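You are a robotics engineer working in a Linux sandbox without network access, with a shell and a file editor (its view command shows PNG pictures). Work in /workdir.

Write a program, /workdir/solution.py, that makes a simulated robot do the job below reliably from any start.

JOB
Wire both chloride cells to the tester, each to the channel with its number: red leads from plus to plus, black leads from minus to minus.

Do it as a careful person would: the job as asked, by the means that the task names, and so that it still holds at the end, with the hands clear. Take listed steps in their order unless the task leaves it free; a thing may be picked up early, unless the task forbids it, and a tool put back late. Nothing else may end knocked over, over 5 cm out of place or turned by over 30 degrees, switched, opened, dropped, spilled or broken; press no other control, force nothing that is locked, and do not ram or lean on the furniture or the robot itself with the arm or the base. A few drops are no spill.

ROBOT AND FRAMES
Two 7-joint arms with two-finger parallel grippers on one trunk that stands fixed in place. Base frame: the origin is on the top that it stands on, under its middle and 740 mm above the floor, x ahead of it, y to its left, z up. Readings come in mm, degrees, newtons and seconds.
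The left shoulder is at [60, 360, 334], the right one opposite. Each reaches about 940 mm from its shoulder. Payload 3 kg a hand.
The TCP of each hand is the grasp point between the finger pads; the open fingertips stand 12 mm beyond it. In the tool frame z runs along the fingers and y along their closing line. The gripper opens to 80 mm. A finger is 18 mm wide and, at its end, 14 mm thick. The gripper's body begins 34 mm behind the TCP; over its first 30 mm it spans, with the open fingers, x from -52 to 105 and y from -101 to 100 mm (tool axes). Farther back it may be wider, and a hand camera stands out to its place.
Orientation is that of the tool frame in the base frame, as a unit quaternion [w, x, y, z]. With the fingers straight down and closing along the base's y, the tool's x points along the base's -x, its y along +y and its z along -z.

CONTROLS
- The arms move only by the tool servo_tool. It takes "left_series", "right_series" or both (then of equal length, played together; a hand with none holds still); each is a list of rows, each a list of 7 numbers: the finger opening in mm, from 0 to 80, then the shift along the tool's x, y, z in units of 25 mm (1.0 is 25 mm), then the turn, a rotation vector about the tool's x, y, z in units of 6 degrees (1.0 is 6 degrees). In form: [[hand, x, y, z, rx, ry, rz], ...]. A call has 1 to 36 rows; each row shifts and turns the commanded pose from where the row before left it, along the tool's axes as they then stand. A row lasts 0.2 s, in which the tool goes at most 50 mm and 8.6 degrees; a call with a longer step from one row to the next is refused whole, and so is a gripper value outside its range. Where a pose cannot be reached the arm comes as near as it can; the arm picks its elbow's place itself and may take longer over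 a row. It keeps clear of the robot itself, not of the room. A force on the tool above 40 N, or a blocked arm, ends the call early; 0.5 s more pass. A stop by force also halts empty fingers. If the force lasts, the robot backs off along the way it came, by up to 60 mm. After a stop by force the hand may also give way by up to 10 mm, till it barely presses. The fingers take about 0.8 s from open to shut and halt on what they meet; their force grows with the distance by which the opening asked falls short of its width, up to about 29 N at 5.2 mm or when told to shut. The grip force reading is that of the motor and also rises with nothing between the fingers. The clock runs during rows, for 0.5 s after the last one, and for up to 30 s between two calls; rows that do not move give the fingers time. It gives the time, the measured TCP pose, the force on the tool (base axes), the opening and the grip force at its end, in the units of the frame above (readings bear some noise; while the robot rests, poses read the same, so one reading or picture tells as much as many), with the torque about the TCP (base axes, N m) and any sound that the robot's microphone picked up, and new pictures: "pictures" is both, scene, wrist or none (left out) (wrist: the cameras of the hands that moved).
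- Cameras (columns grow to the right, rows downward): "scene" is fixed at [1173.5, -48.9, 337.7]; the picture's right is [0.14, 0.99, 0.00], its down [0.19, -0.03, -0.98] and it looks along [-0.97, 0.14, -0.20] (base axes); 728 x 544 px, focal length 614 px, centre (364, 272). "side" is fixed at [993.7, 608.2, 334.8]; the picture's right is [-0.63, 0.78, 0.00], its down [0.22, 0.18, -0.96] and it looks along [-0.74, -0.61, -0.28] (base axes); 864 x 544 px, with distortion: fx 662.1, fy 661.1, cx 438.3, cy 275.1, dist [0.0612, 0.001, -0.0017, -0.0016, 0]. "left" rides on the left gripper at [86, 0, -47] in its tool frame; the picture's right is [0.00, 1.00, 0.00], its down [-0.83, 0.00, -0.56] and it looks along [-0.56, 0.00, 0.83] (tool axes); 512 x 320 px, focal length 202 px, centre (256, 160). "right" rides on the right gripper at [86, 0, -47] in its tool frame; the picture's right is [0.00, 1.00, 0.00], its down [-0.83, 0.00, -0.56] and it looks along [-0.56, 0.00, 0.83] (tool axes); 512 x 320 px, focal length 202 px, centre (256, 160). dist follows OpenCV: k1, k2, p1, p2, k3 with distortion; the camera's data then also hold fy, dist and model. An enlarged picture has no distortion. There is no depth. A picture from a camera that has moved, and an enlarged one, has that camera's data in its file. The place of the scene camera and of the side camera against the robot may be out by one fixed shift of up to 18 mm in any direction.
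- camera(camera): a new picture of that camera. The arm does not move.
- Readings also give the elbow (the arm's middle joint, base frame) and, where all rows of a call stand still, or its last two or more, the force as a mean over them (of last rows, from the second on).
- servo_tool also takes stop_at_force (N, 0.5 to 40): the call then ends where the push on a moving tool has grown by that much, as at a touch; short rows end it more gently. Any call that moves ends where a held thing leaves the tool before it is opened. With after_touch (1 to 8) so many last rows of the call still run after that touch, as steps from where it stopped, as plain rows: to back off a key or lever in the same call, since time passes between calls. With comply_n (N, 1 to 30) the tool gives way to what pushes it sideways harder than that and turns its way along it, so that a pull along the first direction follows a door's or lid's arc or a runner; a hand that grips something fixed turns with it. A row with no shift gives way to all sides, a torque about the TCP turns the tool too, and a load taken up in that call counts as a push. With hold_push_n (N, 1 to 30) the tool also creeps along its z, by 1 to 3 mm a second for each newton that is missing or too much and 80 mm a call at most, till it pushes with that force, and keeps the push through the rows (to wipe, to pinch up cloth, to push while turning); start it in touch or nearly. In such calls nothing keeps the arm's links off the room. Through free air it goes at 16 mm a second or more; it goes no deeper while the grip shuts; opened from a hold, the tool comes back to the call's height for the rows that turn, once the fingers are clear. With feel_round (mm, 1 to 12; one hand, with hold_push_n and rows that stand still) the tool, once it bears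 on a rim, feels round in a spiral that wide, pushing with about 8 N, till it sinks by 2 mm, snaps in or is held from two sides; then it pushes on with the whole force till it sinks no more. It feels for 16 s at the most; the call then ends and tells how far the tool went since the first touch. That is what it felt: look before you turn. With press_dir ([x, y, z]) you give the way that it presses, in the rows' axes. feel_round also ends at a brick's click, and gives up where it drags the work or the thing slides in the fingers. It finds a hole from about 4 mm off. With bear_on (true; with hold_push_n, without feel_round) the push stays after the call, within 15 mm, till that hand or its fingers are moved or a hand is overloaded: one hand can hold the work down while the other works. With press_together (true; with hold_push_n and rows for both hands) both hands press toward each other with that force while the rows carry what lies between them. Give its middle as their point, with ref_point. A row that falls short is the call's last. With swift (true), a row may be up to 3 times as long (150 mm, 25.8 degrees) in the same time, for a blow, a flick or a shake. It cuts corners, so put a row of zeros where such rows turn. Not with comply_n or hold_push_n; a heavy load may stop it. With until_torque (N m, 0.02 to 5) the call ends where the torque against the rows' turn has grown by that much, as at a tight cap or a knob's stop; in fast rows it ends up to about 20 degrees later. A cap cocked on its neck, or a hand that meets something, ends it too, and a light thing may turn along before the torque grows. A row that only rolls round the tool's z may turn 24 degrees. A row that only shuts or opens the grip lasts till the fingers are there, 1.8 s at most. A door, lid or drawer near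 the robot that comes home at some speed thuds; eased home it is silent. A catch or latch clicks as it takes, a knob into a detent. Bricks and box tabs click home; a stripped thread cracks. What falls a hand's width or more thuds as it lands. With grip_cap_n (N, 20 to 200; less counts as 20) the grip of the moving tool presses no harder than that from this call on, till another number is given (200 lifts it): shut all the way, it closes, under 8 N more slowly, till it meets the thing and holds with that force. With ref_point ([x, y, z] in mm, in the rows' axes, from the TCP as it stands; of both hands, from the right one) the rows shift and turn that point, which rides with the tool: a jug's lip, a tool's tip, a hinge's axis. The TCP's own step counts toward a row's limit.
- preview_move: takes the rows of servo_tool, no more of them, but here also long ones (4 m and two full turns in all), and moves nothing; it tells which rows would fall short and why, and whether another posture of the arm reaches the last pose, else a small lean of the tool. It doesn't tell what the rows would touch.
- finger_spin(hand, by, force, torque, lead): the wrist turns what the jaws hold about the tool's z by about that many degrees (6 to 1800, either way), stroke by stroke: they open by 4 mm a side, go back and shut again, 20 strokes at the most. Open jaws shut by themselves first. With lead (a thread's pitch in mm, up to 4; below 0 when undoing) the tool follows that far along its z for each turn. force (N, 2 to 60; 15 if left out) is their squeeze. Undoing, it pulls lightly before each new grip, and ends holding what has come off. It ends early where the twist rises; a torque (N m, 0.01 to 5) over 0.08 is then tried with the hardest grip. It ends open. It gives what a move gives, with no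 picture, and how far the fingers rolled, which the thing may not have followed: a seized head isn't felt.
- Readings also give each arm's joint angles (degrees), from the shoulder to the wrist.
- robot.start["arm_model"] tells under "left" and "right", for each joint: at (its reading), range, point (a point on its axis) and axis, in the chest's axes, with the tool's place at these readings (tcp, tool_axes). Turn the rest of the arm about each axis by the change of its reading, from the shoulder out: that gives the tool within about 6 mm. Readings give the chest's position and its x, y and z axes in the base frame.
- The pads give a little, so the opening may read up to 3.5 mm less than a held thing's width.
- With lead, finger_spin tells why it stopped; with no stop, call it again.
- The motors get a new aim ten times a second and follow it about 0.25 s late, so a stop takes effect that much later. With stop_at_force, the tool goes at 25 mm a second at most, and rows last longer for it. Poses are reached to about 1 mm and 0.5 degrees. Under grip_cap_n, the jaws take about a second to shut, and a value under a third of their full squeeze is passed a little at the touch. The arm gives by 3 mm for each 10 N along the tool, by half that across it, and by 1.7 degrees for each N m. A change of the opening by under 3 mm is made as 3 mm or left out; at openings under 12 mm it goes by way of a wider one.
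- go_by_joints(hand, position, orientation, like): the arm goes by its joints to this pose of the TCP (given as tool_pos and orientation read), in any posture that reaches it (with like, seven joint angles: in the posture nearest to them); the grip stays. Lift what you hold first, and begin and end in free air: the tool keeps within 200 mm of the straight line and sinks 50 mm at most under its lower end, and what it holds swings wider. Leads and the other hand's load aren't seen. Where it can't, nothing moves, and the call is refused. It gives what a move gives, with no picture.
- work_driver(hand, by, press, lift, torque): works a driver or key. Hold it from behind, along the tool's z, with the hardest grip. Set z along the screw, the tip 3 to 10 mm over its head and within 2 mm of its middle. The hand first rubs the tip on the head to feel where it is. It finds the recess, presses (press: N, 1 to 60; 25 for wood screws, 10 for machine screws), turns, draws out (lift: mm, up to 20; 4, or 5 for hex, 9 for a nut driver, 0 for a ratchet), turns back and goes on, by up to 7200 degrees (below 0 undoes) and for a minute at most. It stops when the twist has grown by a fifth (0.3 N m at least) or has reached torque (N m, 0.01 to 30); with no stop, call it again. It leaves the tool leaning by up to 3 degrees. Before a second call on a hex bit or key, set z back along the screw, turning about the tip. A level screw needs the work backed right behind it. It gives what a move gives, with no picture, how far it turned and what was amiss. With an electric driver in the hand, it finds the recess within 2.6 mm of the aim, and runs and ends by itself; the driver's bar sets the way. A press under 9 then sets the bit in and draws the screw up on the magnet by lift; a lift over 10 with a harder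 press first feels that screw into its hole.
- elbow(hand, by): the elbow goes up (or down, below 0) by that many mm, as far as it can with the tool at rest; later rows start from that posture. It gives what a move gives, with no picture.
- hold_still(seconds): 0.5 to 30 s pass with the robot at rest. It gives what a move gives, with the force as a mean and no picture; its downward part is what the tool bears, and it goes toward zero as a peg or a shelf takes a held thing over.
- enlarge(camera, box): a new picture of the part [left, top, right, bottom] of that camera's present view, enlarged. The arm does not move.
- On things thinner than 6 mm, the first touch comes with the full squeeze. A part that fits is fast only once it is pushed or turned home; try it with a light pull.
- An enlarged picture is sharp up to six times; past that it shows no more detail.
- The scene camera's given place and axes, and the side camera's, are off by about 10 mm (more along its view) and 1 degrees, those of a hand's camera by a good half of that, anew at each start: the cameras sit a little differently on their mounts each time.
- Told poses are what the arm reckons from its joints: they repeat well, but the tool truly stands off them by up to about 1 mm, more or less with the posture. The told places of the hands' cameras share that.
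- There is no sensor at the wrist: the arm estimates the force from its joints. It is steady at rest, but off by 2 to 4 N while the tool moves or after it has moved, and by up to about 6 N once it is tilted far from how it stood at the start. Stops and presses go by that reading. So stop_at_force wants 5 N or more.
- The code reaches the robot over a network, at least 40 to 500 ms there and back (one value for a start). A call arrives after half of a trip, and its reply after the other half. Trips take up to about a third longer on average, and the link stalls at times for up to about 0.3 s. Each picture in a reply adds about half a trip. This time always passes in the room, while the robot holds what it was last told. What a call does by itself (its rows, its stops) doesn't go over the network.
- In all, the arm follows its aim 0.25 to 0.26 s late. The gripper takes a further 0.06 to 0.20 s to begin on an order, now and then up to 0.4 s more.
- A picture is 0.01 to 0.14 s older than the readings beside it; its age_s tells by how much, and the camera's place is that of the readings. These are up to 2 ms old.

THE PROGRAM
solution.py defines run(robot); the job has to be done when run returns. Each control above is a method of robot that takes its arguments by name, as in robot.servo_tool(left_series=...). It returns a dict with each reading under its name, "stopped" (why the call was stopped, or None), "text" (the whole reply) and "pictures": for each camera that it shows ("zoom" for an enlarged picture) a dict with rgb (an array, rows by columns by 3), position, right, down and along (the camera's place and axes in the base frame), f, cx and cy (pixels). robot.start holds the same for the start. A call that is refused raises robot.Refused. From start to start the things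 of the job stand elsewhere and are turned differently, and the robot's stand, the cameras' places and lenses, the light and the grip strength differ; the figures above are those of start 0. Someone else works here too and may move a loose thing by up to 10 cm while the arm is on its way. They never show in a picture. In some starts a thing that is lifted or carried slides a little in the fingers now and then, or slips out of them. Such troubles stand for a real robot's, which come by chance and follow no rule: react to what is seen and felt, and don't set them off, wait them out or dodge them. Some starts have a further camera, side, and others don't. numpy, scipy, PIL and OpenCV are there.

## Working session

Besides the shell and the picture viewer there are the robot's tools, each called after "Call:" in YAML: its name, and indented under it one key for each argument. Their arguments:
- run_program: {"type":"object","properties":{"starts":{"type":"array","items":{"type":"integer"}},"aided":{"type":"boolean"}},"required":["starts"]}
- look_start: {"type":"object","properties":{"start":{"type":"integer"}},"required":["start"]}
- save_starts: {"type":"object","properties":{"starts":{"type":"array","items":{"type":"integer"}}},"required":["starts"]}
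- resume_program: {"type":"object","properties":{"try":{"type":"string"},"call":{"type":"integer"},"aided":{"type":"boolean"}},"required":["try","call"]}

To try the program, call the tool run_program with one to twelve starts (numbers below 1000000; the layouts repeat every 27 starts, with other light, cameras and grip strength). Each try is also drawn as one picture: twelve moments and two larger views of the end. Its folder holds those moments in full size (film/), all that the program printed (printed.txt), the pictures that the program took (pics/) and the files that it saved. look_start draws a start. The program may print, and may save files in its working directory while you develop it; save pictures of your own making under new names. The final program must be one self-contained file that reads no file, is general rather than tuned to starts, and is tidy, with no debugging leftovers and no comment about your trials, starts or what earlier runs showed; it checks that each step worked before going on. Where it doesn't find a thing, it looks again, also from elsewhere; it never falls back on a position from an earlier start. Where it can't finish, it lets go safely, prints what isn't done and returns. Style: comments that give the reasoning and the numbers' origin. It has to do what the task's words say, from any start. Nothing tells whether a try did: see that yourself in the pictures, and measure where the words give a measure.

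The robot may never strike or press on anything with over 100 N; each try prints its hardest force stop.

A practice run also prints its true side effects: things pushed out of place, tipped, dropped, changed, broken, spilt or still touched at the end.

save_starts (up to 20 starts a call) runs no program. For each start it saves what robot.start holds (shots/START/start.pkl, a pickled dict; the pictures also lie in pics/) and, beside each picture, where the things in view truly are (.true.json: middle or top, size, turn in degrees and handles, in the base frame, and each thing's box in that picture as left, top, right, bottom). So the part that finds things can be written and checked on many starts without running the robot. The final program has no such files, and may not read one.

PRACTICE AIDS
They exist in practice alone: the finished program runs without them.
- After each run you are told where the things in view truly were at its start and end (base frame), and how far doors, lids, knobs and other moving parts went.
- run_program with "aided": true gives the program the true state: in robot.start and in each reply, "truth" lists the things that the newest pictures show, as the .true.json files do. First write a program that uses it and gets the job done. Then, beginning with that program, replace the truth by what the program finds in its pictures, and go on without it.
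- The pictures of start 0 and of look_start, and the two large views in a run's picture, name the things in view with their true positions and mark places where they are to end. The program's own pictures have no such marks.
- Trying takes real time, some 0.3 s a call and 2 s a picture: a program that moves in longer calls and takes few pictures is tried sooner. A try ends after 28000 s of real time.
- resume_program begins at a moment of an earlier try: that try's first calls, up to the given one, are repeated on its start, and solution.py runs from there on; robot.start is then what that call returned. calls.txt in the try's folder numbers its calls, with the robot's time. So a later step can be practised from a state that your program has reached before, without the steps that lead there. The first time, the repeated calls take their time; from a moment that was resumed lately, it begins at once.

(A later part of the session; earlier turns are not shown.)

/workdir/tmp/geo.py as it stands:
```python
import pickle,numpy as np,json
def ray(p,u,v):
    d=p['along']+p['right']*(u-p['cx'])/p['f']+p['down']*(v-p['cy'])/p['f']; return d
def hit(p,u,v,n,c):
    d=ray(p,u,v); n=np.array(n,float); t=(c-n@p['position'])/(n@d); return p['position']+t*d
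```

View /workdir/tmp/v.png

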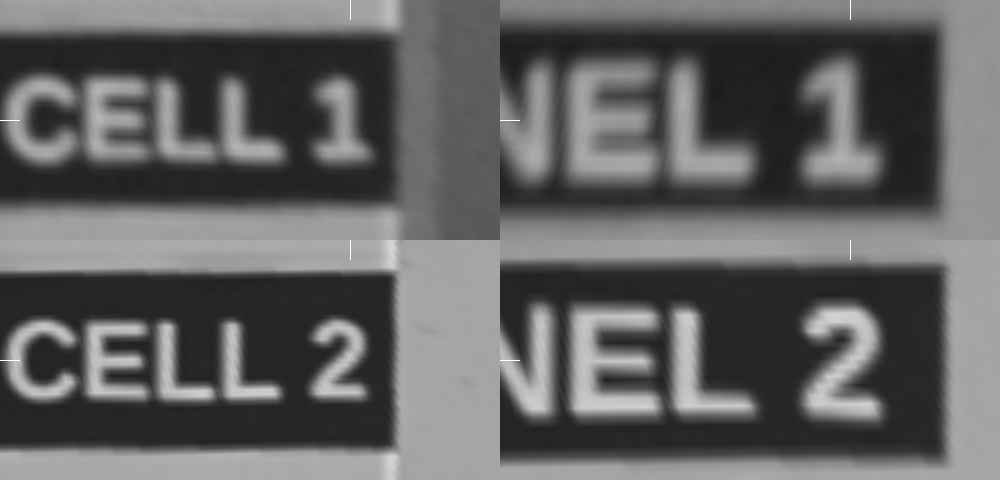

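```bash
cd /workdir && ls -la . src dev tmp runs shots | head -150 && cat src/a_head.py
```

```text
.:
total 40
drwxr-xr-x  9 agent agent 4096 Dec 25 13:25 .
drwxr-xr-x 22 root  root  4096 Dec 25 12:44 ..
drwxr-xr-x  2 agent agent 4096 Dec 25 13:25 dev
drwxr-xr-x  2 agent agent 4096 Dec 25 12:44 pics
drwxr-xr-x 15 agent agent 4096 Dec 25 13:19 runs
drwxr-xr-x 22 agent agent 4096 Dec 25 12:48 shots
-rw-r--r--  1 agent agent 3979 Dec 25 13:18 solution.py
drwxr-xr-x  2 agent agent 4096 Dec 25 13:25 src
drwxr-xr-x  3 agent agent 4096 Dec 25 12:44 start0
drwxr-xr-x  2 agent agent 4096 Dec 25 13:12 tmp

dev:
total 76
drwxr-xr-x 2 agent agent 4096 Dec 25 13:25 .
drwxr-xr-x 9 agent agent 4096 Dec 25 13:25 ..
-rw-r--r-- 1 agent agent 2478 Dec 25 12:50 base.py
-rw-r--r-- 1 agent agent 1419 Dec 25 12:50 e1.py
-rw-r--r-- 1 agent agent 1647 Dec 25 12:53 e2.py
-rw-r--r-- 1 agent agent 1603 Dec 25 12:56 e3.py
-rw-r--r-- 1 agent agent 1808 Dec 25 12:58 e4.py
-rw-r--r-- 1 agent agent  766 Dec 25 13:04 e5.py
-rw-r--r-- 1 agent agent 2074 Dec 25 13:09 e6.py
-rw-r--r-- 1 agent agent 2493 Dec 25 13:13 e7.py
-rw-r--r-- 1 agent agent 1501 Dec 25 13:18 e8.py
-rw-r--r-- 1 agent agent  421 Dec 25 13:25 load.py
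-rw-r--r-- 1 agent agent 1559 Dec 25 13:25 t1.py
-rw-r--r-- 1 agent agent 2039 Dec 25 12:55 t_cal.py
-rw-r--r-- 1 agent agent 3420 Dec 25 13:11 t_face.py
-rw-r--r-- 1 agent agent  971 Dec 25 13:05 t_lay.py
-rw-r--r-- 1 agent agent  977 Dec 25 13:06 t_lay2.py
-rw-r--r-- 1 agent agent 1396 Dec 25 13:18 t_m.py
-rw-r--r-- 1 agent agent 3048 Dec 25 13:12 t_plug.py

runs:
total 60
drwxr-xr-x 15 agent agent 4096 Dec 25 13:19 .
drwxr-xr-x  9 agent agent 4096 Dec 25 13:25 ..
drwxr-xr-x  4 agent agent 4096 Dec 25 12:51 002_start0
drwxr-xr-x  4 agent agent 4096 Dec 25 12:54 003_start0
drwxr-xr-x  4 agent agent 4096 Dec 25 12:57 004_start0
drwxr-xr-x  4 agent agent 4096 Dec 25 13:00 005_start0
drwxr-xr-x  4 agent agent 4096 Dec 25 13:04 006_start1
drwxr-xr-x  4 agent agent 4096 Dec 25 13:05 006_start11
drwxr-xr-x  4 agent agent 4096 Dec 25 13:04 006_start13
drwxr-xr-x  4 agent agent 4096 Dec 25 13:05 006_start15
drwxr-xr-x  4 agent agent 4096 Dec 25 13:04 006_start4
drwxr-xr-x  4 agent agent 4096 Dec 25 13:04 006_start9
drwxr-xr-x  4 agent agent 4096 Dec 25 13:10 007_start0
drwxr-xr-x  4 agent agent 4096 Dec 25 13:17 008_start0
drwxr-xr-x  4 agent agent 4096 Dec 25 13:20 009_start1

shots:
total 88
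drwxr-xr-x 22 agent agent 4096 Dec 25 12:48 .
drwxr-xr-x  9 agent agent 4096 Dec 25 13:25 ..
drwxr-xr-x  3 agent agent 4096 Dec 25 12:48 0
drwxr-xr-x  3 agent agent 4096 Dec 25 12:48 1
drwxr-xr-x  3 agent agent 4096 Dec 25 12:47 10
drwxr-xr-x  3 agent agent 4096 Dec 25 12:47 11
drwxr-xr-x  3 agent agent 4096 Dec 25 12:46 12
drwxr-xr-x  3 agent agent 4096 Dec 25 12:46 13
drwxr-xr-x  3 agent agent 4096 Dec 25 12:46 14
drwxr-xr-x  3 agent agent 4096 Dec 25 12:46 15
drwxr-xr-x  3 agent agent 4096 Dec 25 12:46 16
drwxr-xr-x  3 agent agent 4096 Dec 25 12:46 17
drwxr-xr-x  3 agent agent 4096 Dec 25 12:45 18
drwxr-xr-x  3 agent agent 4096 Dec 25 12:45 19
drwxr-xr-x  3 agent agent 4096 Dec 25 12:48 2
drwxr-xr-x  3 agent agent 4096 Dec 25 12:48 3
drwxr-xr-x  3 agent agent 4096 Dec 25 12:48 4
drwxr-xr-x  3 agent agent 4096 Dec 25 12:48 5
drwxr-xr-x  3 agent agent 4096 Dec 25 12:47 6
drwxr-xr-x  3 agent agent 4096 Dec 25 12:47 7
drwxr-xr-x  3 agent agent 4096 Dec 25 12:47 8
drwxr-xr-x  3 agent agent 4096 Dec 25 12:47 9

src:
total 32
drwxr-xr-x 2 agent agent  4096 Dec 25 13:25 .
drwxr-xr-x 9 agent agent  4096 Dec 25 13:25 ..
-rw-r--r-- 1 agent agent  4334 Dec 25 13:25 a_head.py
-rw-r--r-- 1 agent agent 12325 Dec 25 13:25 b_vision.py

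tmp:
total 12864
drwxr-xr-x 2 agent agent    4096 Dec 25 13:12 .
drwxr-xr-x 9 agent agent    4096 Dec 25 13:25 ..
-rw-r--r-- 1 agent agent     246 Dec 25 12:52 geo.py
-rw-r--r-- 1 agent agent 3761069 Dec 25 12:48 m1.png
-rw-r--r-- 1 agent agent 3693352 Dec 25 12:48 m2.png
-rw-r--r-- 1 agent agent 3819699 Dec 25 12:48 m3.png
-rw-r--r-- 1 agent agent     475 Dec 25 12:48 mont.py
-rw-r--r-- 1 agent agent  270702 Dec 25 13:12 rleft.png
-rw-r--r-- 1 agent agent  312445 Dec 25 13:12 rright.png
-rw-r--r-- 1 agent agent     819 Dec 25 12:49 stats.py
-rw-r--r-- 1 agent agent  133569 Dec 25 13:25 v.png
-rw-r--r-- 1 agent agent 1130714 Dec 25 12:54 v2.png
-rw-r--r-- 1 agent agent     559 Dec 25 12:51 view.py
-rw-r--r-- 1 agent agent     372 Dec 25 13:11 xleft.pkl
-rw-r--r-- 1 agent agent     372 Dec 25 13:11 xright.pkl
"""Wire two chloride cells to the channels of the tester with four banana leads.

The sockets face away from the robot and lie only 45 mm above the bench, so a plug is
picked with the hand leaning back by 40 degrees and is pushed in with the same lean: the
hand's body then stays in front of the housing and its camera passes over the top.
Everything is found with the hand cameras, whose mounts are first calibrated on the
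tester, which is bolted down.

Units are mm, degrees and newtons, in the base frame.  The yaw of a housing is the
direction in which its sockets face, and the yaw of a plug points from its pin to its
cord, so that a seated plug has the yaw of its housing.
"""
import itertools
from dataclasses import dataclass

import cv2
import numpy as np
from scipy.ndimage import map_coordinates
from scipy.spatial.transform import Rotation

UP = np.array([0.0, 0.0, 1.0])
COLOURS = ("black", "red")

# The parts' dimensions, measured by triangulation from calibrated hand camera pictures.
SOCKET_Z = 45.0
DISC_RADIUS = 12.3           # the coloured disc round a socket
PIN = 18.0                   # a plug: pin, cylindrical body, conical boot, then the cord
BODY = 30.0
BOOT = 10.0
BODY_RADIUS = 6.5
BOOT_RADII = (4.45, 3.05)
CORD = 330.0                 # from boot to boot


@dataclass(frozen=True)
class Build:
    """The shape of a housing; sideways measures count from the middle of its face."""
    half_width: float
    depth: float
    height: float
    sockets: tuple           # minus (black) and plus (red) alternate
    label_at: float          # two blue labels, this far to either side
    label_half: float
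    label_z: tuple
    digit_at: float          # the number's place, from the middle of its label
    digit_height: float


TESTER = Build(135.0, 110.0, 125.0, (-99.0, -37.0, 37.0, 99.0), 68.0, 50.0, (81.8, 101.7), 40.5, 10.5)
CELL = Build(70.0, 130.0, 130.0, (-47.5, 47.5), 47.5, 22.5, (98.8, 116.8), 16.3, 8.0)


class Trouble(Exception):
    """A step did not work; the caller looks again and tries anew."""


def turn(axis, degrees):
    return Rotation.from_euler(axis, degrees, degrees=True).as_matrix()


def heading(yaw):
    return np.array([np.cos(np.radians(yaw)), np.sin(np.radians(yaw)), 0.0])


def yaw_of(vector):
    return float(np.degrees(np.arctan2(vector[1], vector[0])))


def wrap(degrees):
    return (degrees + 180.0) % 360.0 - 180.0


def length(vectors):
    return np.linalg.norm(vectors, axis=-1)


def unit(vectors):
    return vectors / np.maximum(length(vectors), 1e-9)[..., None]


def grid(*axes):
    """All combinations of the given coordinates, one point to a row."""
    return np.stack(np.meshgrid(*axes, indexing="ij"), -1).reshape(-1, len(axes)).astype(float)


class Housing:
    """The tester or a cell.  Its pose is (x, y, yaw) of the foot of its face's middle."""

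    def __init__(self, build, pose):
        self.build = build
        self.pose = np.array(pose, float)

    @property
    def yaw(self):
        return float(self.pose[2])

    @property
    def middle(self):
        return self.place([-self.build.depth / 2, 0.0, 0.0])

    def place(self, local):
        """From (out of the face, sideways, up) to the base frame."""
        c, s = heading(self.yaw)[:2]
        return np.asarray(local, float) @ [[c, s, 0], [-s, c, 0], [0, 0, 1]] + [*self.pose[:2], 0]

    def local(self, points):
        c, s = heading(self.yaw)[:2]
        return (np.asarray(points, float) - [*self.pose[:2], 0]) @ [[c, -s, 0], [s, c, 0], [0, 0, 1]]

    def socket(self, index):
        return self.place([0.0, self.build.sockets[index], SOCKET_Z])

    def blocks(self):
        """The solid as boxes (low corner, high corner) in its own frame."""
        b = self.build
        shell = ([-b.depth, -b.half_width, 0], [0, b.half_width, b.height])
        if b is TESTER:
            return [shell, ([-95, -160, 0], [-15, 160, 26])]                # with its brackets
        return [shell, ([-122, -78, 8], [-8, 78, 122]), ([-74, -57, 0], [-56, 57, 145])]  # nuts, caps


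@dataclass
class Plug:
    colour: str
    front: np.ndarray        # the middle of the body's front face, where the pin begins
    yaw: float

    def at(self, back):
        """The point on the axis so far behind the front face."""
        return self.front + back * heading(self.yaw)
```

```bash
cd /workdir && cat src/b_vision.py
```

```text
# ------------------------------------------------------------------------------ pictures

class View:
    """A hand camera's picture, with the camera's told pose corrected for its mount."""

    def __init__(self, picture, mount):
        self.rgb = np.asarray(picture["rgb"], np.float32)
        self.f = picture["f"]
        self.centre = np.array([picture["cx"], picture["cy"]])
        self.size = np.array(self.rgb.shape[1::-1])
        u, _, vt = np.linalg.svd(np.stack([picture["right"], picture["down"], picture["along"]], 1))
        self.told = np.asarray(picture["position"], float), u @ vt
        self.set_mount(mount)
        # A lens blurs light, not its gamma code, so edges lie true only in linear light.
        # Green is low on red, black and blue alike and high on bench and housings.
        self.light = cv2.GaussianBlur((self.rgb[..., 1] / 255) ** 2.3, (0, 0), 0.7)

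    def set_mount(self, mount):
        """mount: the camera's shift and turn from its told pose, in its own axes."""
        position, axes = self.told
        self.position = position + axes @ mount[:3]
        self.axes = axes @ Rotation.from_rotvec(np.radians(mount[3:6])).as_matrix()

    def project(self, points):
        local = (points - self.position) @ self.axes
        return local[..., :2] / np.maximum(local[..., 2:], 1.0) * self.f + self.centre

    def at_height(self, pixels, z):
        """Where the rays through these pixels meet the level z."""
        flat = (np.asarray(pixels, float) - self.centre) / self.f
        rays = np.concatenate([flat, np.ones_like(flat[..., :1])], -1) @ self.axes.T
        return self.position + rays * (z - self.position[2]) / np.minimum(rays[..., 2:], -1e-3)

    def shows(self, pixels, margin=0.0):
        return np.all((pixels >= margin) & (pixels <= self.size - margin), -1)

    def outline(self, points, tangents, outward):
        """A contour in space as pixels, and its outward normals in the picture."""
        pixels = self.project(points)
        along = unit(self.project(points + 0.1 * tangents) - pixels)
        normals = along[:, ::-1] * [1, -1]
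        side = np.sum((self.project(points + 0.1 * outward) - pixels) * normals, 1)
        return self, pixels, normals * np.where(side < 0, -1, 1)[:, None]

    def balanced(self):
        """The picture over its median colour: bench and housings, which fill it, become 1."""
        return self.rgb / np.median(self.rgb[::4, ::4].reshape(-1, 3), 0)


def sample(image, pixels, order=1):
    """Pixel coordinates count from the picture's corner, so centres lie at halves."""
    return map_coordinates(image, [pixels[..., 1] - 0.5, pixels[..., 0] - 0.5], order=order, mode="nearest")


def ramp(values, low, high):
    return np.clip((values - low) / (high - low), 0, 1)


def excess(a, b):
    """By how much one colour channel exceeds another, whatever the brightness."""
    return (a - b) / (a + b + 0.1)


def find_edges(view, pixels, normals, reach):
    """The steepest step from dark to light along each normal: its offset, and if it is real."""
    step = 0.5
    offsets = np.arange(-reach - 2.0, reach + 2.01, step)
    profiles = sample(view.light, pixels[:, None] + normals[:, None] * offsets[:, None], order=3)
    slopes = np.gradient(profiles, axis=1)
    rows = np.arange(len(pixels))
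    best = slopes[:, 4:-4].argmax(1) + 4
    before, peak, after = (slopes[rows, best + k] for k in (-1, 0, 1))
    fraction = 0.5 * (before - after) / np.minimum(before - 2 * peak + after, -1e-9)
    dark, light = profiles[rows, best - 4], profiles[rows, best + 4]
    real = (peak >= before) & (peak >= after) & (light > 1.35 * dark + 0.008) & view.shows(pixels, 3)
    return offsets[best] + step * np.clip(fraction, -1, 1), real


def fit_edges(outlines, guess, spread, reaches, bias=0.0):
    """Fit parameters so that the contours outlines(parameters) lie on the pictures' edges.

    The search narrows over reaches (pixels).  spread tells how far each parameter may well
    be from its guess.  Cauchy weights discount hidden parts and strange edges.  Returns the
    parameters and each contour point's remaining offset (NaN where no edge was found).
    """
    def pixels(values):
        return np.vstack([outline[1] for outline in outlines(values)])

    guess, spread = np.array(guess, float), np.array(spread, float)
    values = guess.copy()
    for reach in reaches:
        contours = outlines(values)
        offsets, real = map(np.concatenate, zip(*(find_edges(*c, reach) for c in contours)))
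        offsets = offsets - bias
        real &= np.isfinite(offsets)
        offsets = np.where(real, offsets, 0.0)
        normals = np.vstack([c[2] for c in contours])
        start = pixels(values)
        slopes = np.stack([np.sum((pixels(values + 0.01 * e) - start) * normals, 1) / 0.01
                           for e in np.eye(len(values))], 1)
        change = np.zeros(len(values))
        for scale in np.geomspace(reach, max(reach / 6, 0.4), 8):
            weights = real / (1 + ((offsets - slopes @ change) / scale) ** 2)
            matrix = slopes.T @ (slopes * weights[:, None]) + np.diag(spread ** -2)
            change = np.linalg.solve(matrix, slopes.T @ (weights * offsets) + (guess - values) / spread ** 2)
        values = values + change
    return values, np.where(real, offsets - slopes @ change, np.nan)


# ------------------------------------------------------------------------------ housings

def face_outline(view, housing):
    """The contours of the socket discs and the labels on a housing's face."""
    b = housing.build
    angles = np.linspace(0, 2 * np.pi, 32, endpoint=False)
    ring = np.c_[np.cos(angles), np.sin(angles)]
    points = [[side, SOCKET_Z] + DISC_RADIUS * ring for side in b.sockets]
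    normals = [ring] * len(b.sockets)
    for middle, sign in itertools.product((-b.label_at, b.label_at), (-1, 1)):
        points.append(grid(middle + np.linspace(-0.85, 0.85, 14) * b.label_half, [b.label_z[sign > 0]]))
        normals.append(np.tile([0, sign], (14, 1)))
        if b is TESTER:          # a cell's labels run right to the edges of its blocks
            points.append(grid([middle + sign * b.label_half], np.mean(b.label_z) + np.linspace(-5, 5, 5)))
            normals.append(np.tile([sign, 0], (5, 1)))
    points, normals = np.vstack(points), np.vstack(normals)
    sideways = heading(housing.yaw + 90)
    return view.outline(housing.place(np.c_[np.zeros(len(points)), points]),
                        np.outer(normals[:, 0], UP) - np.outer(normals[:, 1], sideways),
                        np.outer(normals[:, 0], sideways) + np.outer(normals[:, 1], UP))


def fit_housing(view, housing, slack):
    """The housing as this picture shows it within about slack mm, or None if it does not."""
    distance = length(housing.place([0, 0, SOCKET_Z]) - view.position)
    reach = max(slack * view.f / distance, 4.0)
    pose, misses = fit_edges(lambda p: [face_outline(view, Housing(housing.build, p))], housing.pose,
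                             [slack, slack, slack / 2], [reach, reach * 0.7, reach / 2, 3, 2])
    fitted = Housing(housing.build, pose)
    shown = view.shows(face_outline(view, fitted)[1], 3)
    matched = np.abs(misses) < 1.0
    # A seated plug and its cord may hide a third of a disc, so half of the contour will do.
    return fitted if matched.sum() >= max(20, 0.5 * shown.sum()) else None


def face_pattern(build):
    """Points on a face by the colour that they must have."""
    label = np.vstack([grid([0], m + np.linspace(-0.85, 0.85, 7) * build.label_half,
                            np.mean(build.label_z) + np.array([-6, 0, 6]))
                       for m in (-build.label_at, build.label_at)])
    black, red = (grid([0], np.add.outer(build.sockets[k::2], [-7, 7]).ravel(), SOCKET_Z + np.array([-3, 4]))
                  for k in (0, 1))
    plain = grid([0], np.add.outer(build.sockets, [-18, 18]).ravel(), [SOCKET_Z - 10, SOCKET_Z + 10])
    return {"left label": label[:21], "right label": label[21:], "black": black, "red": red, "plain": plain}


def find_housings(view):
    """All housings whose face the picture shows, roughly, each with a score up to 1.

    Each blue patch is tried as either label of either build, at every yaw.  The trial
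    heights allow for a camera that sits up to 20 mm off its told place.
    """
    r, g, b = cv2.split(view.balanced())
    blue = cv2.morphologyEx(ramp(excess(b, r), 0.15, 0.3), cv2.MORPH_CLOSE, np.ones((5, 5)))
    red = ramp(excess(r, g), 0.1, 0.3)
    dark = ramp(g / (cv2.dilate(g, np.ones((15, 15))) + 0.01), 0.7, 0.45)
    colours = {"left label": blue, "right label": blue, "red": red,
               "black": dark * (1 - red) * (1 - blue), "plain": (1 - dark) * (1 - red) * (1 - blue)}
    _, _, stats, centres = cv2.connectedComponentsWithStats((blue > 0.5).astype(np.uint8))
    found = []
    for centre, build in itertools.product(centres[1:][stats[1:, cv2.CC_STAT_AREA] > 30], (TESTER, CELL)):
        pattern = face_pattern(build)
        trials = grid(np.arange(-70, 71, 3), (-build.label_at, build.label_at), (-16, -8, 0, 8, 16))
        yaws, sides, lifts = trials.T
        sideways = np.c_[-np.sin(np.radians(yaws)), np.cos(np.radians(yaws)), 0 * yaws]
        label_z = np.mean(build.label_z)
        feet = view.at_height(centre + 0.5, (label_z + lifts)[:, None]) - sides[:, None] * sideways - label_z * UP
        shares = []
        for name, points in pattern.items():
            pixels = view.project(feet[:, None] + points[:, 1:2] * sideways[:, None] + points[:, 2:] * UP)
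            shares.append(np.mean(sample(colours[name], pixels) * view.shows(pixels), 1))
        scores = (np.mean(shares, 0) + np.min(shares, 0)) / 2 - np.abs(lifts) / 1000
        best = scores.argmax()
        # The trial height stood for the camera's error: go back to the true height.
        foot = view.at_height(view.project(feet[best] + label_z * UP), label_z)
        if scores[best] > 0.65:
            found.append((float(scores[best]), Housing(build, [*foot[:2], yaws[best]])))
    return distinct(found)


def distinct(scored):
    """The best of each group of housings that stand in one place."""
    kept = []
    for score, housing in sorted(scored, key=lambda item: -item[0]):
        if all(length(housing.pose[:2] - other.pose[:2]) > 110 for _, other in kept):
            kept.append((score, housing))
    return kept


def calibrate(views, tester):
    """A camera's mount and the tester's pose, from pictures of its face from several sides."""
    def outlines(values):
        for view in views:
            view.set_mount(values[:6])
        return [face_outline(view, Housing(TESTER, values[6:])) for view in views]

    best = None
    for along in (0.0, 12.0, -12.0):     # a mount is worst along the line of sight
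        values, misses = fit_edges(outlines, [0, 0, along, 0, 0, 0, *tester.pose],
                                   [8, 8, 12, 1, 1, 1, 30, 30, 5], [20, 16, 12, 8, 5, 3, 2])
        share = np.mean(np.abs(misses) < 1.0)
        if best is None or share > best[0]:
            best = share, values
    share, values = best
    if share < 0.6:
        raise Trouble("the tester's face does not fit the calibration pictures")
    outlines(values)
    return values[:6], Housing(TESTER, values[6:])


GLYPHS = (("..###..", ".####..", "#..##..", "...##..", "...##..", "...##..", "...##..", "#######"),
          (".#####.", "##...##", ".....##", "....##.", "..###..", ".##....", "##.....", "#######"))


def looks_like_two(view, housing, side):
    """Above 0 if the label on this side (-1 or 1) ends in a 2, below 0 if in a 1."""
    b = housing.build
    cell = b.digit_height / 8
    sideways = side * b.label_at + b.digit_at + np.arange(-13, 14) * cell / 2
    heights = np.mean(b.label_z) - np.arange(-11, 12) * cell / 2
    points = housing.place(grid([0], sideways, heights))
    patch = sample(view.rgb[..., 0], view.project(points)).reshape(27, 23).T.astype(np.float32)
    matches = []
    for glyph in GLYPHS:
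        ink = np.pad(np.kron([[c == "#" for c in row] for row in glyph], np.ones((2, 2))), 1)
        ink = cv2.GaussianBlur(ink.astype(np.float32), (0, 0), 0.8)
        matches.append(cv2.matchTemplate(patch, ink, cv2.TM_CCOEFF_NORMED).max())
    return matches[1] - matches[0]
```

```bash
cd /workdir && cat dev/load.py dev/base.py dev/t1.py dev/t_plug.py tmp/view.py
```

```text
import glob,json,pickle,sys,os,time
for _f in sorted(glob.glob('/workdir/src/*.py')): exec(compile(open(_f).read(),_f,'exec'))
np.set_printoptions(suppress=True,linewidth=200,precision=2)
def L(f):
    if f.endswith('.pkl'): return pickle.load(open(f,'rb'))
    p={k:(np.array(v) if isinstance(v,list) else v) for k,v in json.load(open(f[:-4]+'.json')).items()}; p['rgb']=cv2.imread(f)[:,:,::-1]; return p
Z6=np.zeros(6)
import numpy as np, cv2, pickle, time
from scipy.spatial.transform import Rotation as Rot

def rot(axis, deg):
    return Rot.from_euler(axis, deg, degrees=True).as_matrix()
DOWN = np.diag([-1.0, 1.0, -1.0])
def ori(yaw=0, lean=0, roll=0):
    # lean>0: fingers point back toward -x (before yaw)
    return rot('z', yaw) @ rot('x', roll) @ rot('y', lean) @ DOWN
def q2R(q): return Rot.from_quat([q[1], q[2], q[3], q[0]]).as_matrix()
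def R2q(R):
    q = Rot.from_matrix(R).as_quat(); return [float(q[3]), float(q[0]), float(q[1]), float(q[2])]

class Rig:
    def __init__(s, robot):
        s.r = robot; s.last = robot.start; s.grip = {h: float(np.clip(robot.start[h+'_gripper_width'],0,80)) for h in ('left','right')}
        s.n = 0
    def pose(s, h):
        return np.array(s.last[h+'_tool_pos'], float), q2R(s.last[h+'_orientation'])
    def rows(s, h, way, step=45., turn=8., grip=None, start=None):
        p, R = start or s.pose(h); out = []
        g = s.grip[h] if grip is None else grip
        for p1, R1 in way:
            p1 = np.array(p1, float)
            rv = Rot.from_matrix(R.T @ R1).as_rotvec()
            n = max(1, int(np.ceil(max(np.linalg.norm(p1-p)/step, np.degrees(np.linalg.norm(rv))/turn))))
            d = (p1-p)/n; dR = Rot.from_rotvec(rv/n).as_matrix()
            for i in range(n):
                out.append([g, *(R.T@d/25).tolist(), *(np.degrees(rv/n)/6).tolist()]); R = R@dR
            p = p1
        return out
    def move(s, h, way, step=45., turn=8., grip=None, still=0, **kw):
        if grip is not None: s.grip[h] = grip
        rows = s.rows(h, way, step, turn) + [[s.grip[h],0,0,0,0,0,0]]*still
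        for i in range(0, len(rows), 36):
            s.last = s.r.servo_tool(**{h+'_series': rows[i:i+36]}, **kw)
            if s.last['stopped']: print('STOP', s.last['stopped']); break
        return s.last
    def show(s, h, tag=''):
        l = s.last
        print(tag, 't', l['time_s'], l[h+'_tool_pos'], l[h+'_orientation'], 'F', l[h+'_contact_force'], 'T', l[h+'_ft_torque'], 'w', l[h+'_gripper_width'], l[h+'_grip_force'], 'q', l[h+'_joint angles'])
    def snap(s, cam, name, box=None):
        r = s.r.camera(camera=cam) if box is None else s.r.enlarge(camera=cam, box=[int(b) for b in box])
        p = r['pictures'][cam if box is None else 'zoom']
        p = dict(p); p['read'] = {k: v for k, v in s.last.items() if k not in ('pictures','arm_model')}
        pickle.dump(p, open(name+'.pkl', 'wb'))
        return p
exec(open('/workdir/dev/load.py').read())
for d in sorted(glob.glob('runs/006*')):
    print(d,[((np.array(t['centre'])+65*heading(t['yaw']-90))[:2].round(),t['yaw']-90) for t in L(d+'/truth.pkl') if 'cell' in t['name']])
    for f in ('f0right','f0left','f1right','f2left'):
        t=time.time(); v=View(L(f'{d}/{f}.pkl'),Z6); r=find_housings(v)
        print('   ',f,[(round(s,2),'T' if h.build is TESTER else 'C',*h.pose.round().astype(int).tolist()) for s,h in r],round(time.time()-t,2))
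D='runs/007_start0/'; ims=[]
for h in ('right','left'):
    V=[View(L(f'{D}t{h}{i}.pkl'),Z6) for i in range(4)]
    r=find_housings(V[0]); print(r[0][0],r[0][1].pose)
    t=time.time(); m,T=calibrate(V,r[0][1]); print(m,T.pose,time.time()-t)
    print([looks_like_two(V[0],T,s) for s in (-1,1)])
    for i in range(4,7): print(fit_housing(View(L(f'{D}t{h}{i}.pkl'),m),T,5).pose)
    for i in range(3):
        v=View(L(f'{D}c{h}{i}.pkl'),m); r=[x for x in find_housings(v) if x[1].build is CELL]
        if r: c=fit_housing(v,r[0][1],6); print('cell',r[0][0],r[0][1].pose,c.pose,[looks_like_two(v,c,s) for s in (-1,1)])
        if i==0:
          for hh,vv in ((c,v),(T,V[0])):
            b=hh.build; s=np.arange(-25,25,.1)+b.label_at+b.digit_at-10; z=np.mean(b.label_z)-np.arange(-12,12,.1)
            im=sample(vv.rgb[...,0],vv.project(hh.place(grid([0],s if hh is c or h=='left' else s-2*b.label_at,z)))).reshape(500,240).T
            im[:20,350]=255; im[120,:20]=255; ims.append(im)
cv2.imwrite('tmp/v.png',np.vstack([np.hstack(ims[:2]),np.hstack(ims[2:])]))
import sys; sys.argv=sys.argv[:1]
exec(open('dev/t_face.py').read().split("if __name__")[0])
def pm(o,x,g):
    # x: front centre, yaw, pitch ; g: r, L, rb0, rb1, Lb
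    ya,pi=np.radians(x[3:5]); a=np.array([np.cos(ya)*np.cos(pi),np.sin(ya)*np.cos(pi),np.sin(pi)])
    d=o-x[:3]; sc=d@a; e=d-sc*a; D_=np.linalg.norm(e); e/=D_; w=np.cross(a,e)
    P=[];N=[]
    for s,r in ((np.linspace(1.5,g[1]-2,24),np.full(24,g[0])),(g[1]+np.linspace(.3,.85,8)*g[4],g[2]+np.linspace(.3,.85,8)*(g[3]-g[2]))):
        for k in (-1,1):
            c=r/D_; P.append(x[:3]+s[:,None]*a+r[:,None]*(c[:,None]*e+k*np.sqrt(1-c*c)[:,None]*w)); N.append(np.tile(k*w,(len(s),1)))
    for s,l,k in ((0,np.array([-.8,-.7,-.6,-.5,.5,.6,.7,.8]),-1),(g[1],np.array([-.85,-.78,.78,.85]),1)):
        sg=np.sign((s-sc)*k)
        P.append(x[:3]+s*a+g[0]*(l[:,None]*w+sg*np.sqrt(1-l*l)[:,None]*e)); N.append(np.tile(k*a,(len(l),1)))
    return np.vstack(P),np.vstack(N)
def ed(p,m,x,g,reach):
    o,_=cam(p,m); P,N=pm(o,x,g); u=proj(p,m,P); n=proj(p,m,P+.1*N)-u; n/=np.linalg.norm(n,axis=1)[:,None]
    s=np.arange(-reach,reach+.01,.25); q=u[:,None]+n[:,None]*s[None,:,None]
    G=cv2.GaussianBlur(255*(p['rgb'][...,1].astype(np.float32)/255)**2.3,(0,0),.7)
    pr=map_coordinates(G,[q[...,1]-.5,q[...,0]-.5],order=3,mode='nearest')
    d=np.gradient(pr,axis=1); k=d.argmax(1); i=np.arange(len(k)); ok=(k>0)&(k<len(s)-1)&(d[i,k]>.3)&(u[:,1]>5)&(u[:,1]<315)
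    k=k.clip(1,len(s)-2); a,bb,c=d[i,k-1],d[i,k],d[i,k+1]; off=s[k]+.25*.5*(a-c)/np.minimum(a-2*bb+c,-1e-6)
    return u+n*off[:,None],n,ok
def fit(V,m,x,g,freeg):
    y=np.r_[x,g]
    for it,reach in enumerate([25,14,8,4,3,2,2]):
        E=[ed(p,m,y[:5],y[5:],reach) for p in V]; y0=y.copy()
        w=np.full(10,1e-3); w[9]=1e3
        if it<3: w[[2,4]]=10
        if it<3 or not freeg: w[5:]=1e3
        r=least_squares(lambda y:np.r_[np.concatenate([((proj(p,m,pm(cam(p,m)[0],y[:5],y[5:])[0])-u)*n).sum(1)*ok for p,(u,n,ok) in zip(V,E)]),(y-y0)*w],y,loss='cauchy',f_scale=max(reach/5,.3)); y=r.x
    return y,np.median(abs(r.fun[:-10]))
for h,c,yaw in (('right',[425,19],26),('left',[443,84],2)):
    m=pickle.load(open(f'tmp/x{h}.pkl','rb'))[:6]
    V=[pickle.load(open(f'{D}p{h}{i}.pkl','rb')) for i in range(4)]
    x=np.r_[c[0]-11*np.cos(np.radians(yaw)),c[1]-11*np.sin(np.radians(yaw)),6.5,yaw,0]
    y,e=fit(V,m,x,[6.5,30,4.3,3,10],True); print(h,y.round(2),round(e,2))
    for p in V:
        print('   ',fit([p],m,y[:5],y[5:],False)[0][:5].round(2),fit([p],m,y[:5],[6.5,30,4.5,3,10],False)[0][:5].round(2))
    p=V[1]; S,L=np.meshgrid(np.arange(-22,50,.05),np.arange(-9,9,.05)); ya=np.radians(y[3])
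    X=y[:3]+S[...,None]*[np.cos(ya),np.sin(ya),0]+L[...,None]*[-np.sin(ya),np.cos(ya),0]; u=(proj(p,m,X)-.5).astype(np.float32)
    im=cv2.remap(p['rgb'][:,:,::-1],u[...,0],u[...,1],cv2.INTER_CUBIC)
    for s in range(-20,50,10): cv2.line(im,((s+22)*20,0),((s+22)*20,30),(0,255,255))
    cv2.imwrite(f'tmp/r{h}.png',im)
cv2.imwrite('tmp/v.png',np.vstack([cv2.imread('tmp/rright.png'),cv2.imread('tmp/rleft.png')]))
import pickle,cv2,numpy as np,sys
out=sys.argv[1]; cols=int(sys.argv[2]); ims=[]
for f in sys.argv[3:]:
    if f.endswith('.pkl'): im=pickle.load(open(f,'rb'))['rgb'][:,:,::-1].copy()
    else: im=cv2.imread(f)
    cv2.putText(im,f.split('/')[-1],(5,15),0,0.5,(0,255,255),1)
    ims.append(im)
H=max(i.shape[0] for i in ims); W=max(i.shape[1] for i in ims)
ims=[cv2.copyMakeBorder(i,0,H-i.shape[0],0,W-i.shape[1],0) for i in ims]
while len(ims)%cols: ims.append(ims[0]*0)
cv2.imwrite(out,np.vstack([np.hstack(ims[i:i+cols]) for i in range(0,len(ims),cols)]))
```

View /workdir/start0/pics/000_scene.png

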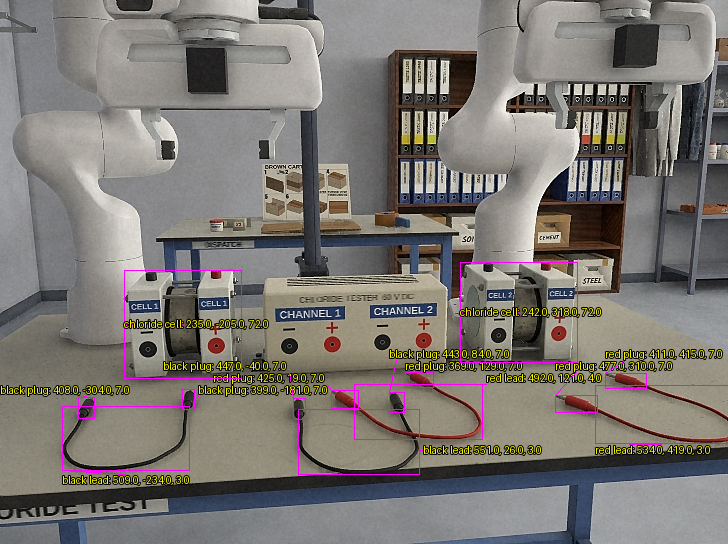

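```bash
cd /workdir && python tmp/view.py tmp/v.png 3 runs/006_start1/f{0,1,2}right.pkl runs/006_start1/f{0,1,2}left.pkl runs/006_start11/f{0,1,2}right.pkl runs/006_start11/f{0,1,2}left.pkl && cat dev/e5.py && cat dev/t_lay.py dev/t_lay2.py && ls shots/0 shots/0/pics && python - <<'E'
import pickle
print(pickle.load(open('runs/006_start1/truth.pkl','rb')))
E
```

```text
def run(robot):
    g = Rig(robot)
    T={}
    def keep(r):
        for t in r.get('truth',[]): T[(t['name'],tuple(t['centre']))]=t
    keep(robot.start)
    def both(tl,tr):
        a=g.rows('left',tl); b=g.rows('right',tr); n=max(len(a),len(b))
        a+=[[80,0,0,0,0,0,0]]*(n-len(a)); b+=[[80,0,0,0,0,0,0]]*(n-len(b))
        g.last=robot.servo_tool(left_series=a,right_series=b)
    for i,(yl,yr) in enumerate([(220,-220),(400,0),(0,-400)]):
        both([([520,yl,205],ori(0,45))],[([520,yr,205],ori(0,45))])
        for h in ('left','right'):
            r=robot.camera(camera=h); keep(r); pickle.dump(r['pictures'][h],open(f'f{i}{h}.pkl','wb'))
            if i: g.snap(h,f'z{i}{h}',[85,53,427,267])
    pickle.dump(list(T.values()),open('truth.pkl','wb'))
import sys,pickle,cv2,numpy as np,json,glob
sys.path.insert(0,'tmp')
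from geo import *
def reds(p):
    im=p['rgb'].astype(np.float32)
    m=((im[...,0]>1.7*im[...,1])&(im[...,0]>60)&(im[...,2]<1.3*im[...,1]+10)).astype(np.uint8)
    cs,_=cv2.findContours(m,cv2.RETR_EXTERNAL,cv2.CHAIN_APPROX_NONE)
    out=[]
    for c in cs:
        if len(c)<12: continue
        (x,y),(a,b),t=cv2.fitEllipse(c)
        if not .85<cv2.contourArea(c)/(np.pi*a*b/4)<1.15: continue
        X=hit(p,x+.5,y+.5,[0,0,1],44); d=(X-p['position'])@p['along']
        if 150<X[0]<380 and 18<b*d/p['f']<45 and abs(X[1])<600: out.append(X[:2].round())
    return sorted(out,key=lambda x:x[1])
for d in sorted(glob.glob('runs/006*')):
    print(d,[(t['centre'][:2],t['yaw']) for t in pickle.load(open(d+'/truth.pkl','rb')) if 'cell' in t['name']])
    for f in ('f0right','f0left','f1right','f2left'):
        print('   ',f,[tuple(map(int,x)) for x in reds(pickle.load(open(f'{d}/{f}.pkl','rb')))])
import sys,pickle,cv2,numpy as np,json,glob
sys.path.insert(0,'tmp')
from geo import *
def proj(p,X):
    d=np.array(X,float)-p['position']; z=d@p['along']
    return np.stack([p['cx']+p['f']*(d@p['right'])/z, p['cy']+p['f']*(d@p['down'])/z],-1)
ims=[]
for i in range(20):
    s=pickle.load(open(f'shots/{i}/start.pkl','rb'))
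    p=max([s['pictures'][c] for c in ('scene','side') if c in s['pictures']],key=lambda p:p['position'][2])
    cells=[t for f in glob.glob(f'shots/{i}/pics/*.true.json') for t in json.load(open(f))['things'] if 'cell' in t['name']]
    c=cells[0]['centre']; y0=c[1]-np.sign(c[1])*262
    X,Y=np.meshgrid(np.arange(60,420,2.),np.arange(-400,400,2.)+y0,indexing='ij')
    uv=proj(p,np.stack([X,Y,X*0+128],-1)).astype(np.float32)
    im=cv2.remap(p['rgb'][:,:,::-1],uv[...,0],uv[...,1],cv2.INTER_LINEAR); cv2.putText(im,str(i),(5,20),0,.7,(0,255,255),2); ims.append(im)
cv2.imwrite('tmp/v.png',np.vstack([np.hstack(ims[i:i+4]) for i in range(0,20,4)]))
shots/0:
pics
start.pkl

shots/0/pics:
000_left.json
000_left.png
000_left.true.json
000_right.json
000_right.png
000_right.true.json
000_scene.json
000_scene.png
000_scene.true.json
000_side.json
000_side.png
000_side.true.json
[{'name': 'black lead', 'centre': [470.0, -68.0, 3.0], 'corners': [[373.0, -91.0, 7.0], [485.0, -124.0, 2.0], [527.0, -52.0, 2.0], [426.0, 25.0, 7.0]], 'top_z': 7.0}, {'name': 'black plug', 'centre': [349.0, -80.0, 7.0], 'size': [13.0, 13.0, 58.0], 'yaw': 66.0, 'tilt': 90, 'foot_top_z': [0.0, 13.0]}, {'name': 'black plug', 'centre': [402.0, 39.0, 7.0], 'size': [13.0, 13.0, 58.0], 'yaw': 60.0, 'tilt': 90, 'foot_top_z': [0.0, 13.0]}, {'name': 'red lead', 'centre': [492.0, 72.0, 4.0], 'corners': [[396.0, 111.0, 7.0], [439.0, -16.0, 8.0], [540.0, 42.0, 3.0], [520.0, 122.0, 2.0]], 'top_z': 8.0}, {'name': 'red plug', 'centre': [414.0, -27.0, 7.0], 'size': [13.0, 13.0, 58.0], 'yaw': 113.0, 'tilt': 88, 'foot_top_z': [-1.0, 15.0]}, {'name': 'red plug', 'centre': [370.0, 105.0, 7.0], 'size': [13.0, 13.0, 58.0], 'yaw': 104.0, 'tilt': 90, 'foot_top_z': [0.0, 13.0]}, {'name': 'black lead', 'centre': [493.0, 255.0, 3.0],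 'corners': [[403.0, 210.0, 7.0], [523.0, 207.0, 2.0], [545.0, 284.0, 2.0], [428.0, 331.0, 7.0]], 'top_z': 7.0}, {'name': 'black plug', 'centre': [377.0, 215.0, 7.0], 'size': [13.0, 13.0, 58.0], 'yaw': 78.0, 'tilt': 90, 'foot_top_z': [0.0, 13.0]}, {'name': 'black plug', 'centre': [401.0, 336.0, 7.0], 'size': [13.0, 13.0, 58.0], 'yaw': 78.0, 'tilt': 90, 'foot_top_z': [0.0, 13.0]}, {'name': 'red lead', 'centre': [607.0, 287.0, -1.0], 'corners': [[521.0, 235.0, 8.0], [637.0, 239.0, -4.0], [651.0, 323.0, -6.0], [536.0, 356.0, 6.0]], 'top_z': 8.0}, {'name': 'red plug', 'centre': [494.0, 237.0, 7.0], 'size': [13.0, 13.0, 58.0], 'yaw': 84.0, 'tilt': 88, 'foot_top_z': [-1.0, 15.0]}, {'name': 'red plug', 'centre': [510.0, 359.0, 6.0], 'size': [13.0, 13.0, 58.0], 'yaw': 84.0, 'tilt': 90, 'foot_top_z': [-1.0, 14.0]}, {'name': 'chloride cell', 'centre': [255.0, 415.0, 72.0], 'size': [156.0, 130.0, 144.0], 'yaw': 80.0, 'tilt': 0, 'foot_top_z': [0.0, 144.0]}, {'name': 'chloride cell', 'centre': [162.0, -108.0, 72.0], 'size': [156.0, 130.0, 144.0], 'yaw': 114.0, 'tilt': 0, 'foot_top_z': [0.0, 144.0]}]
```

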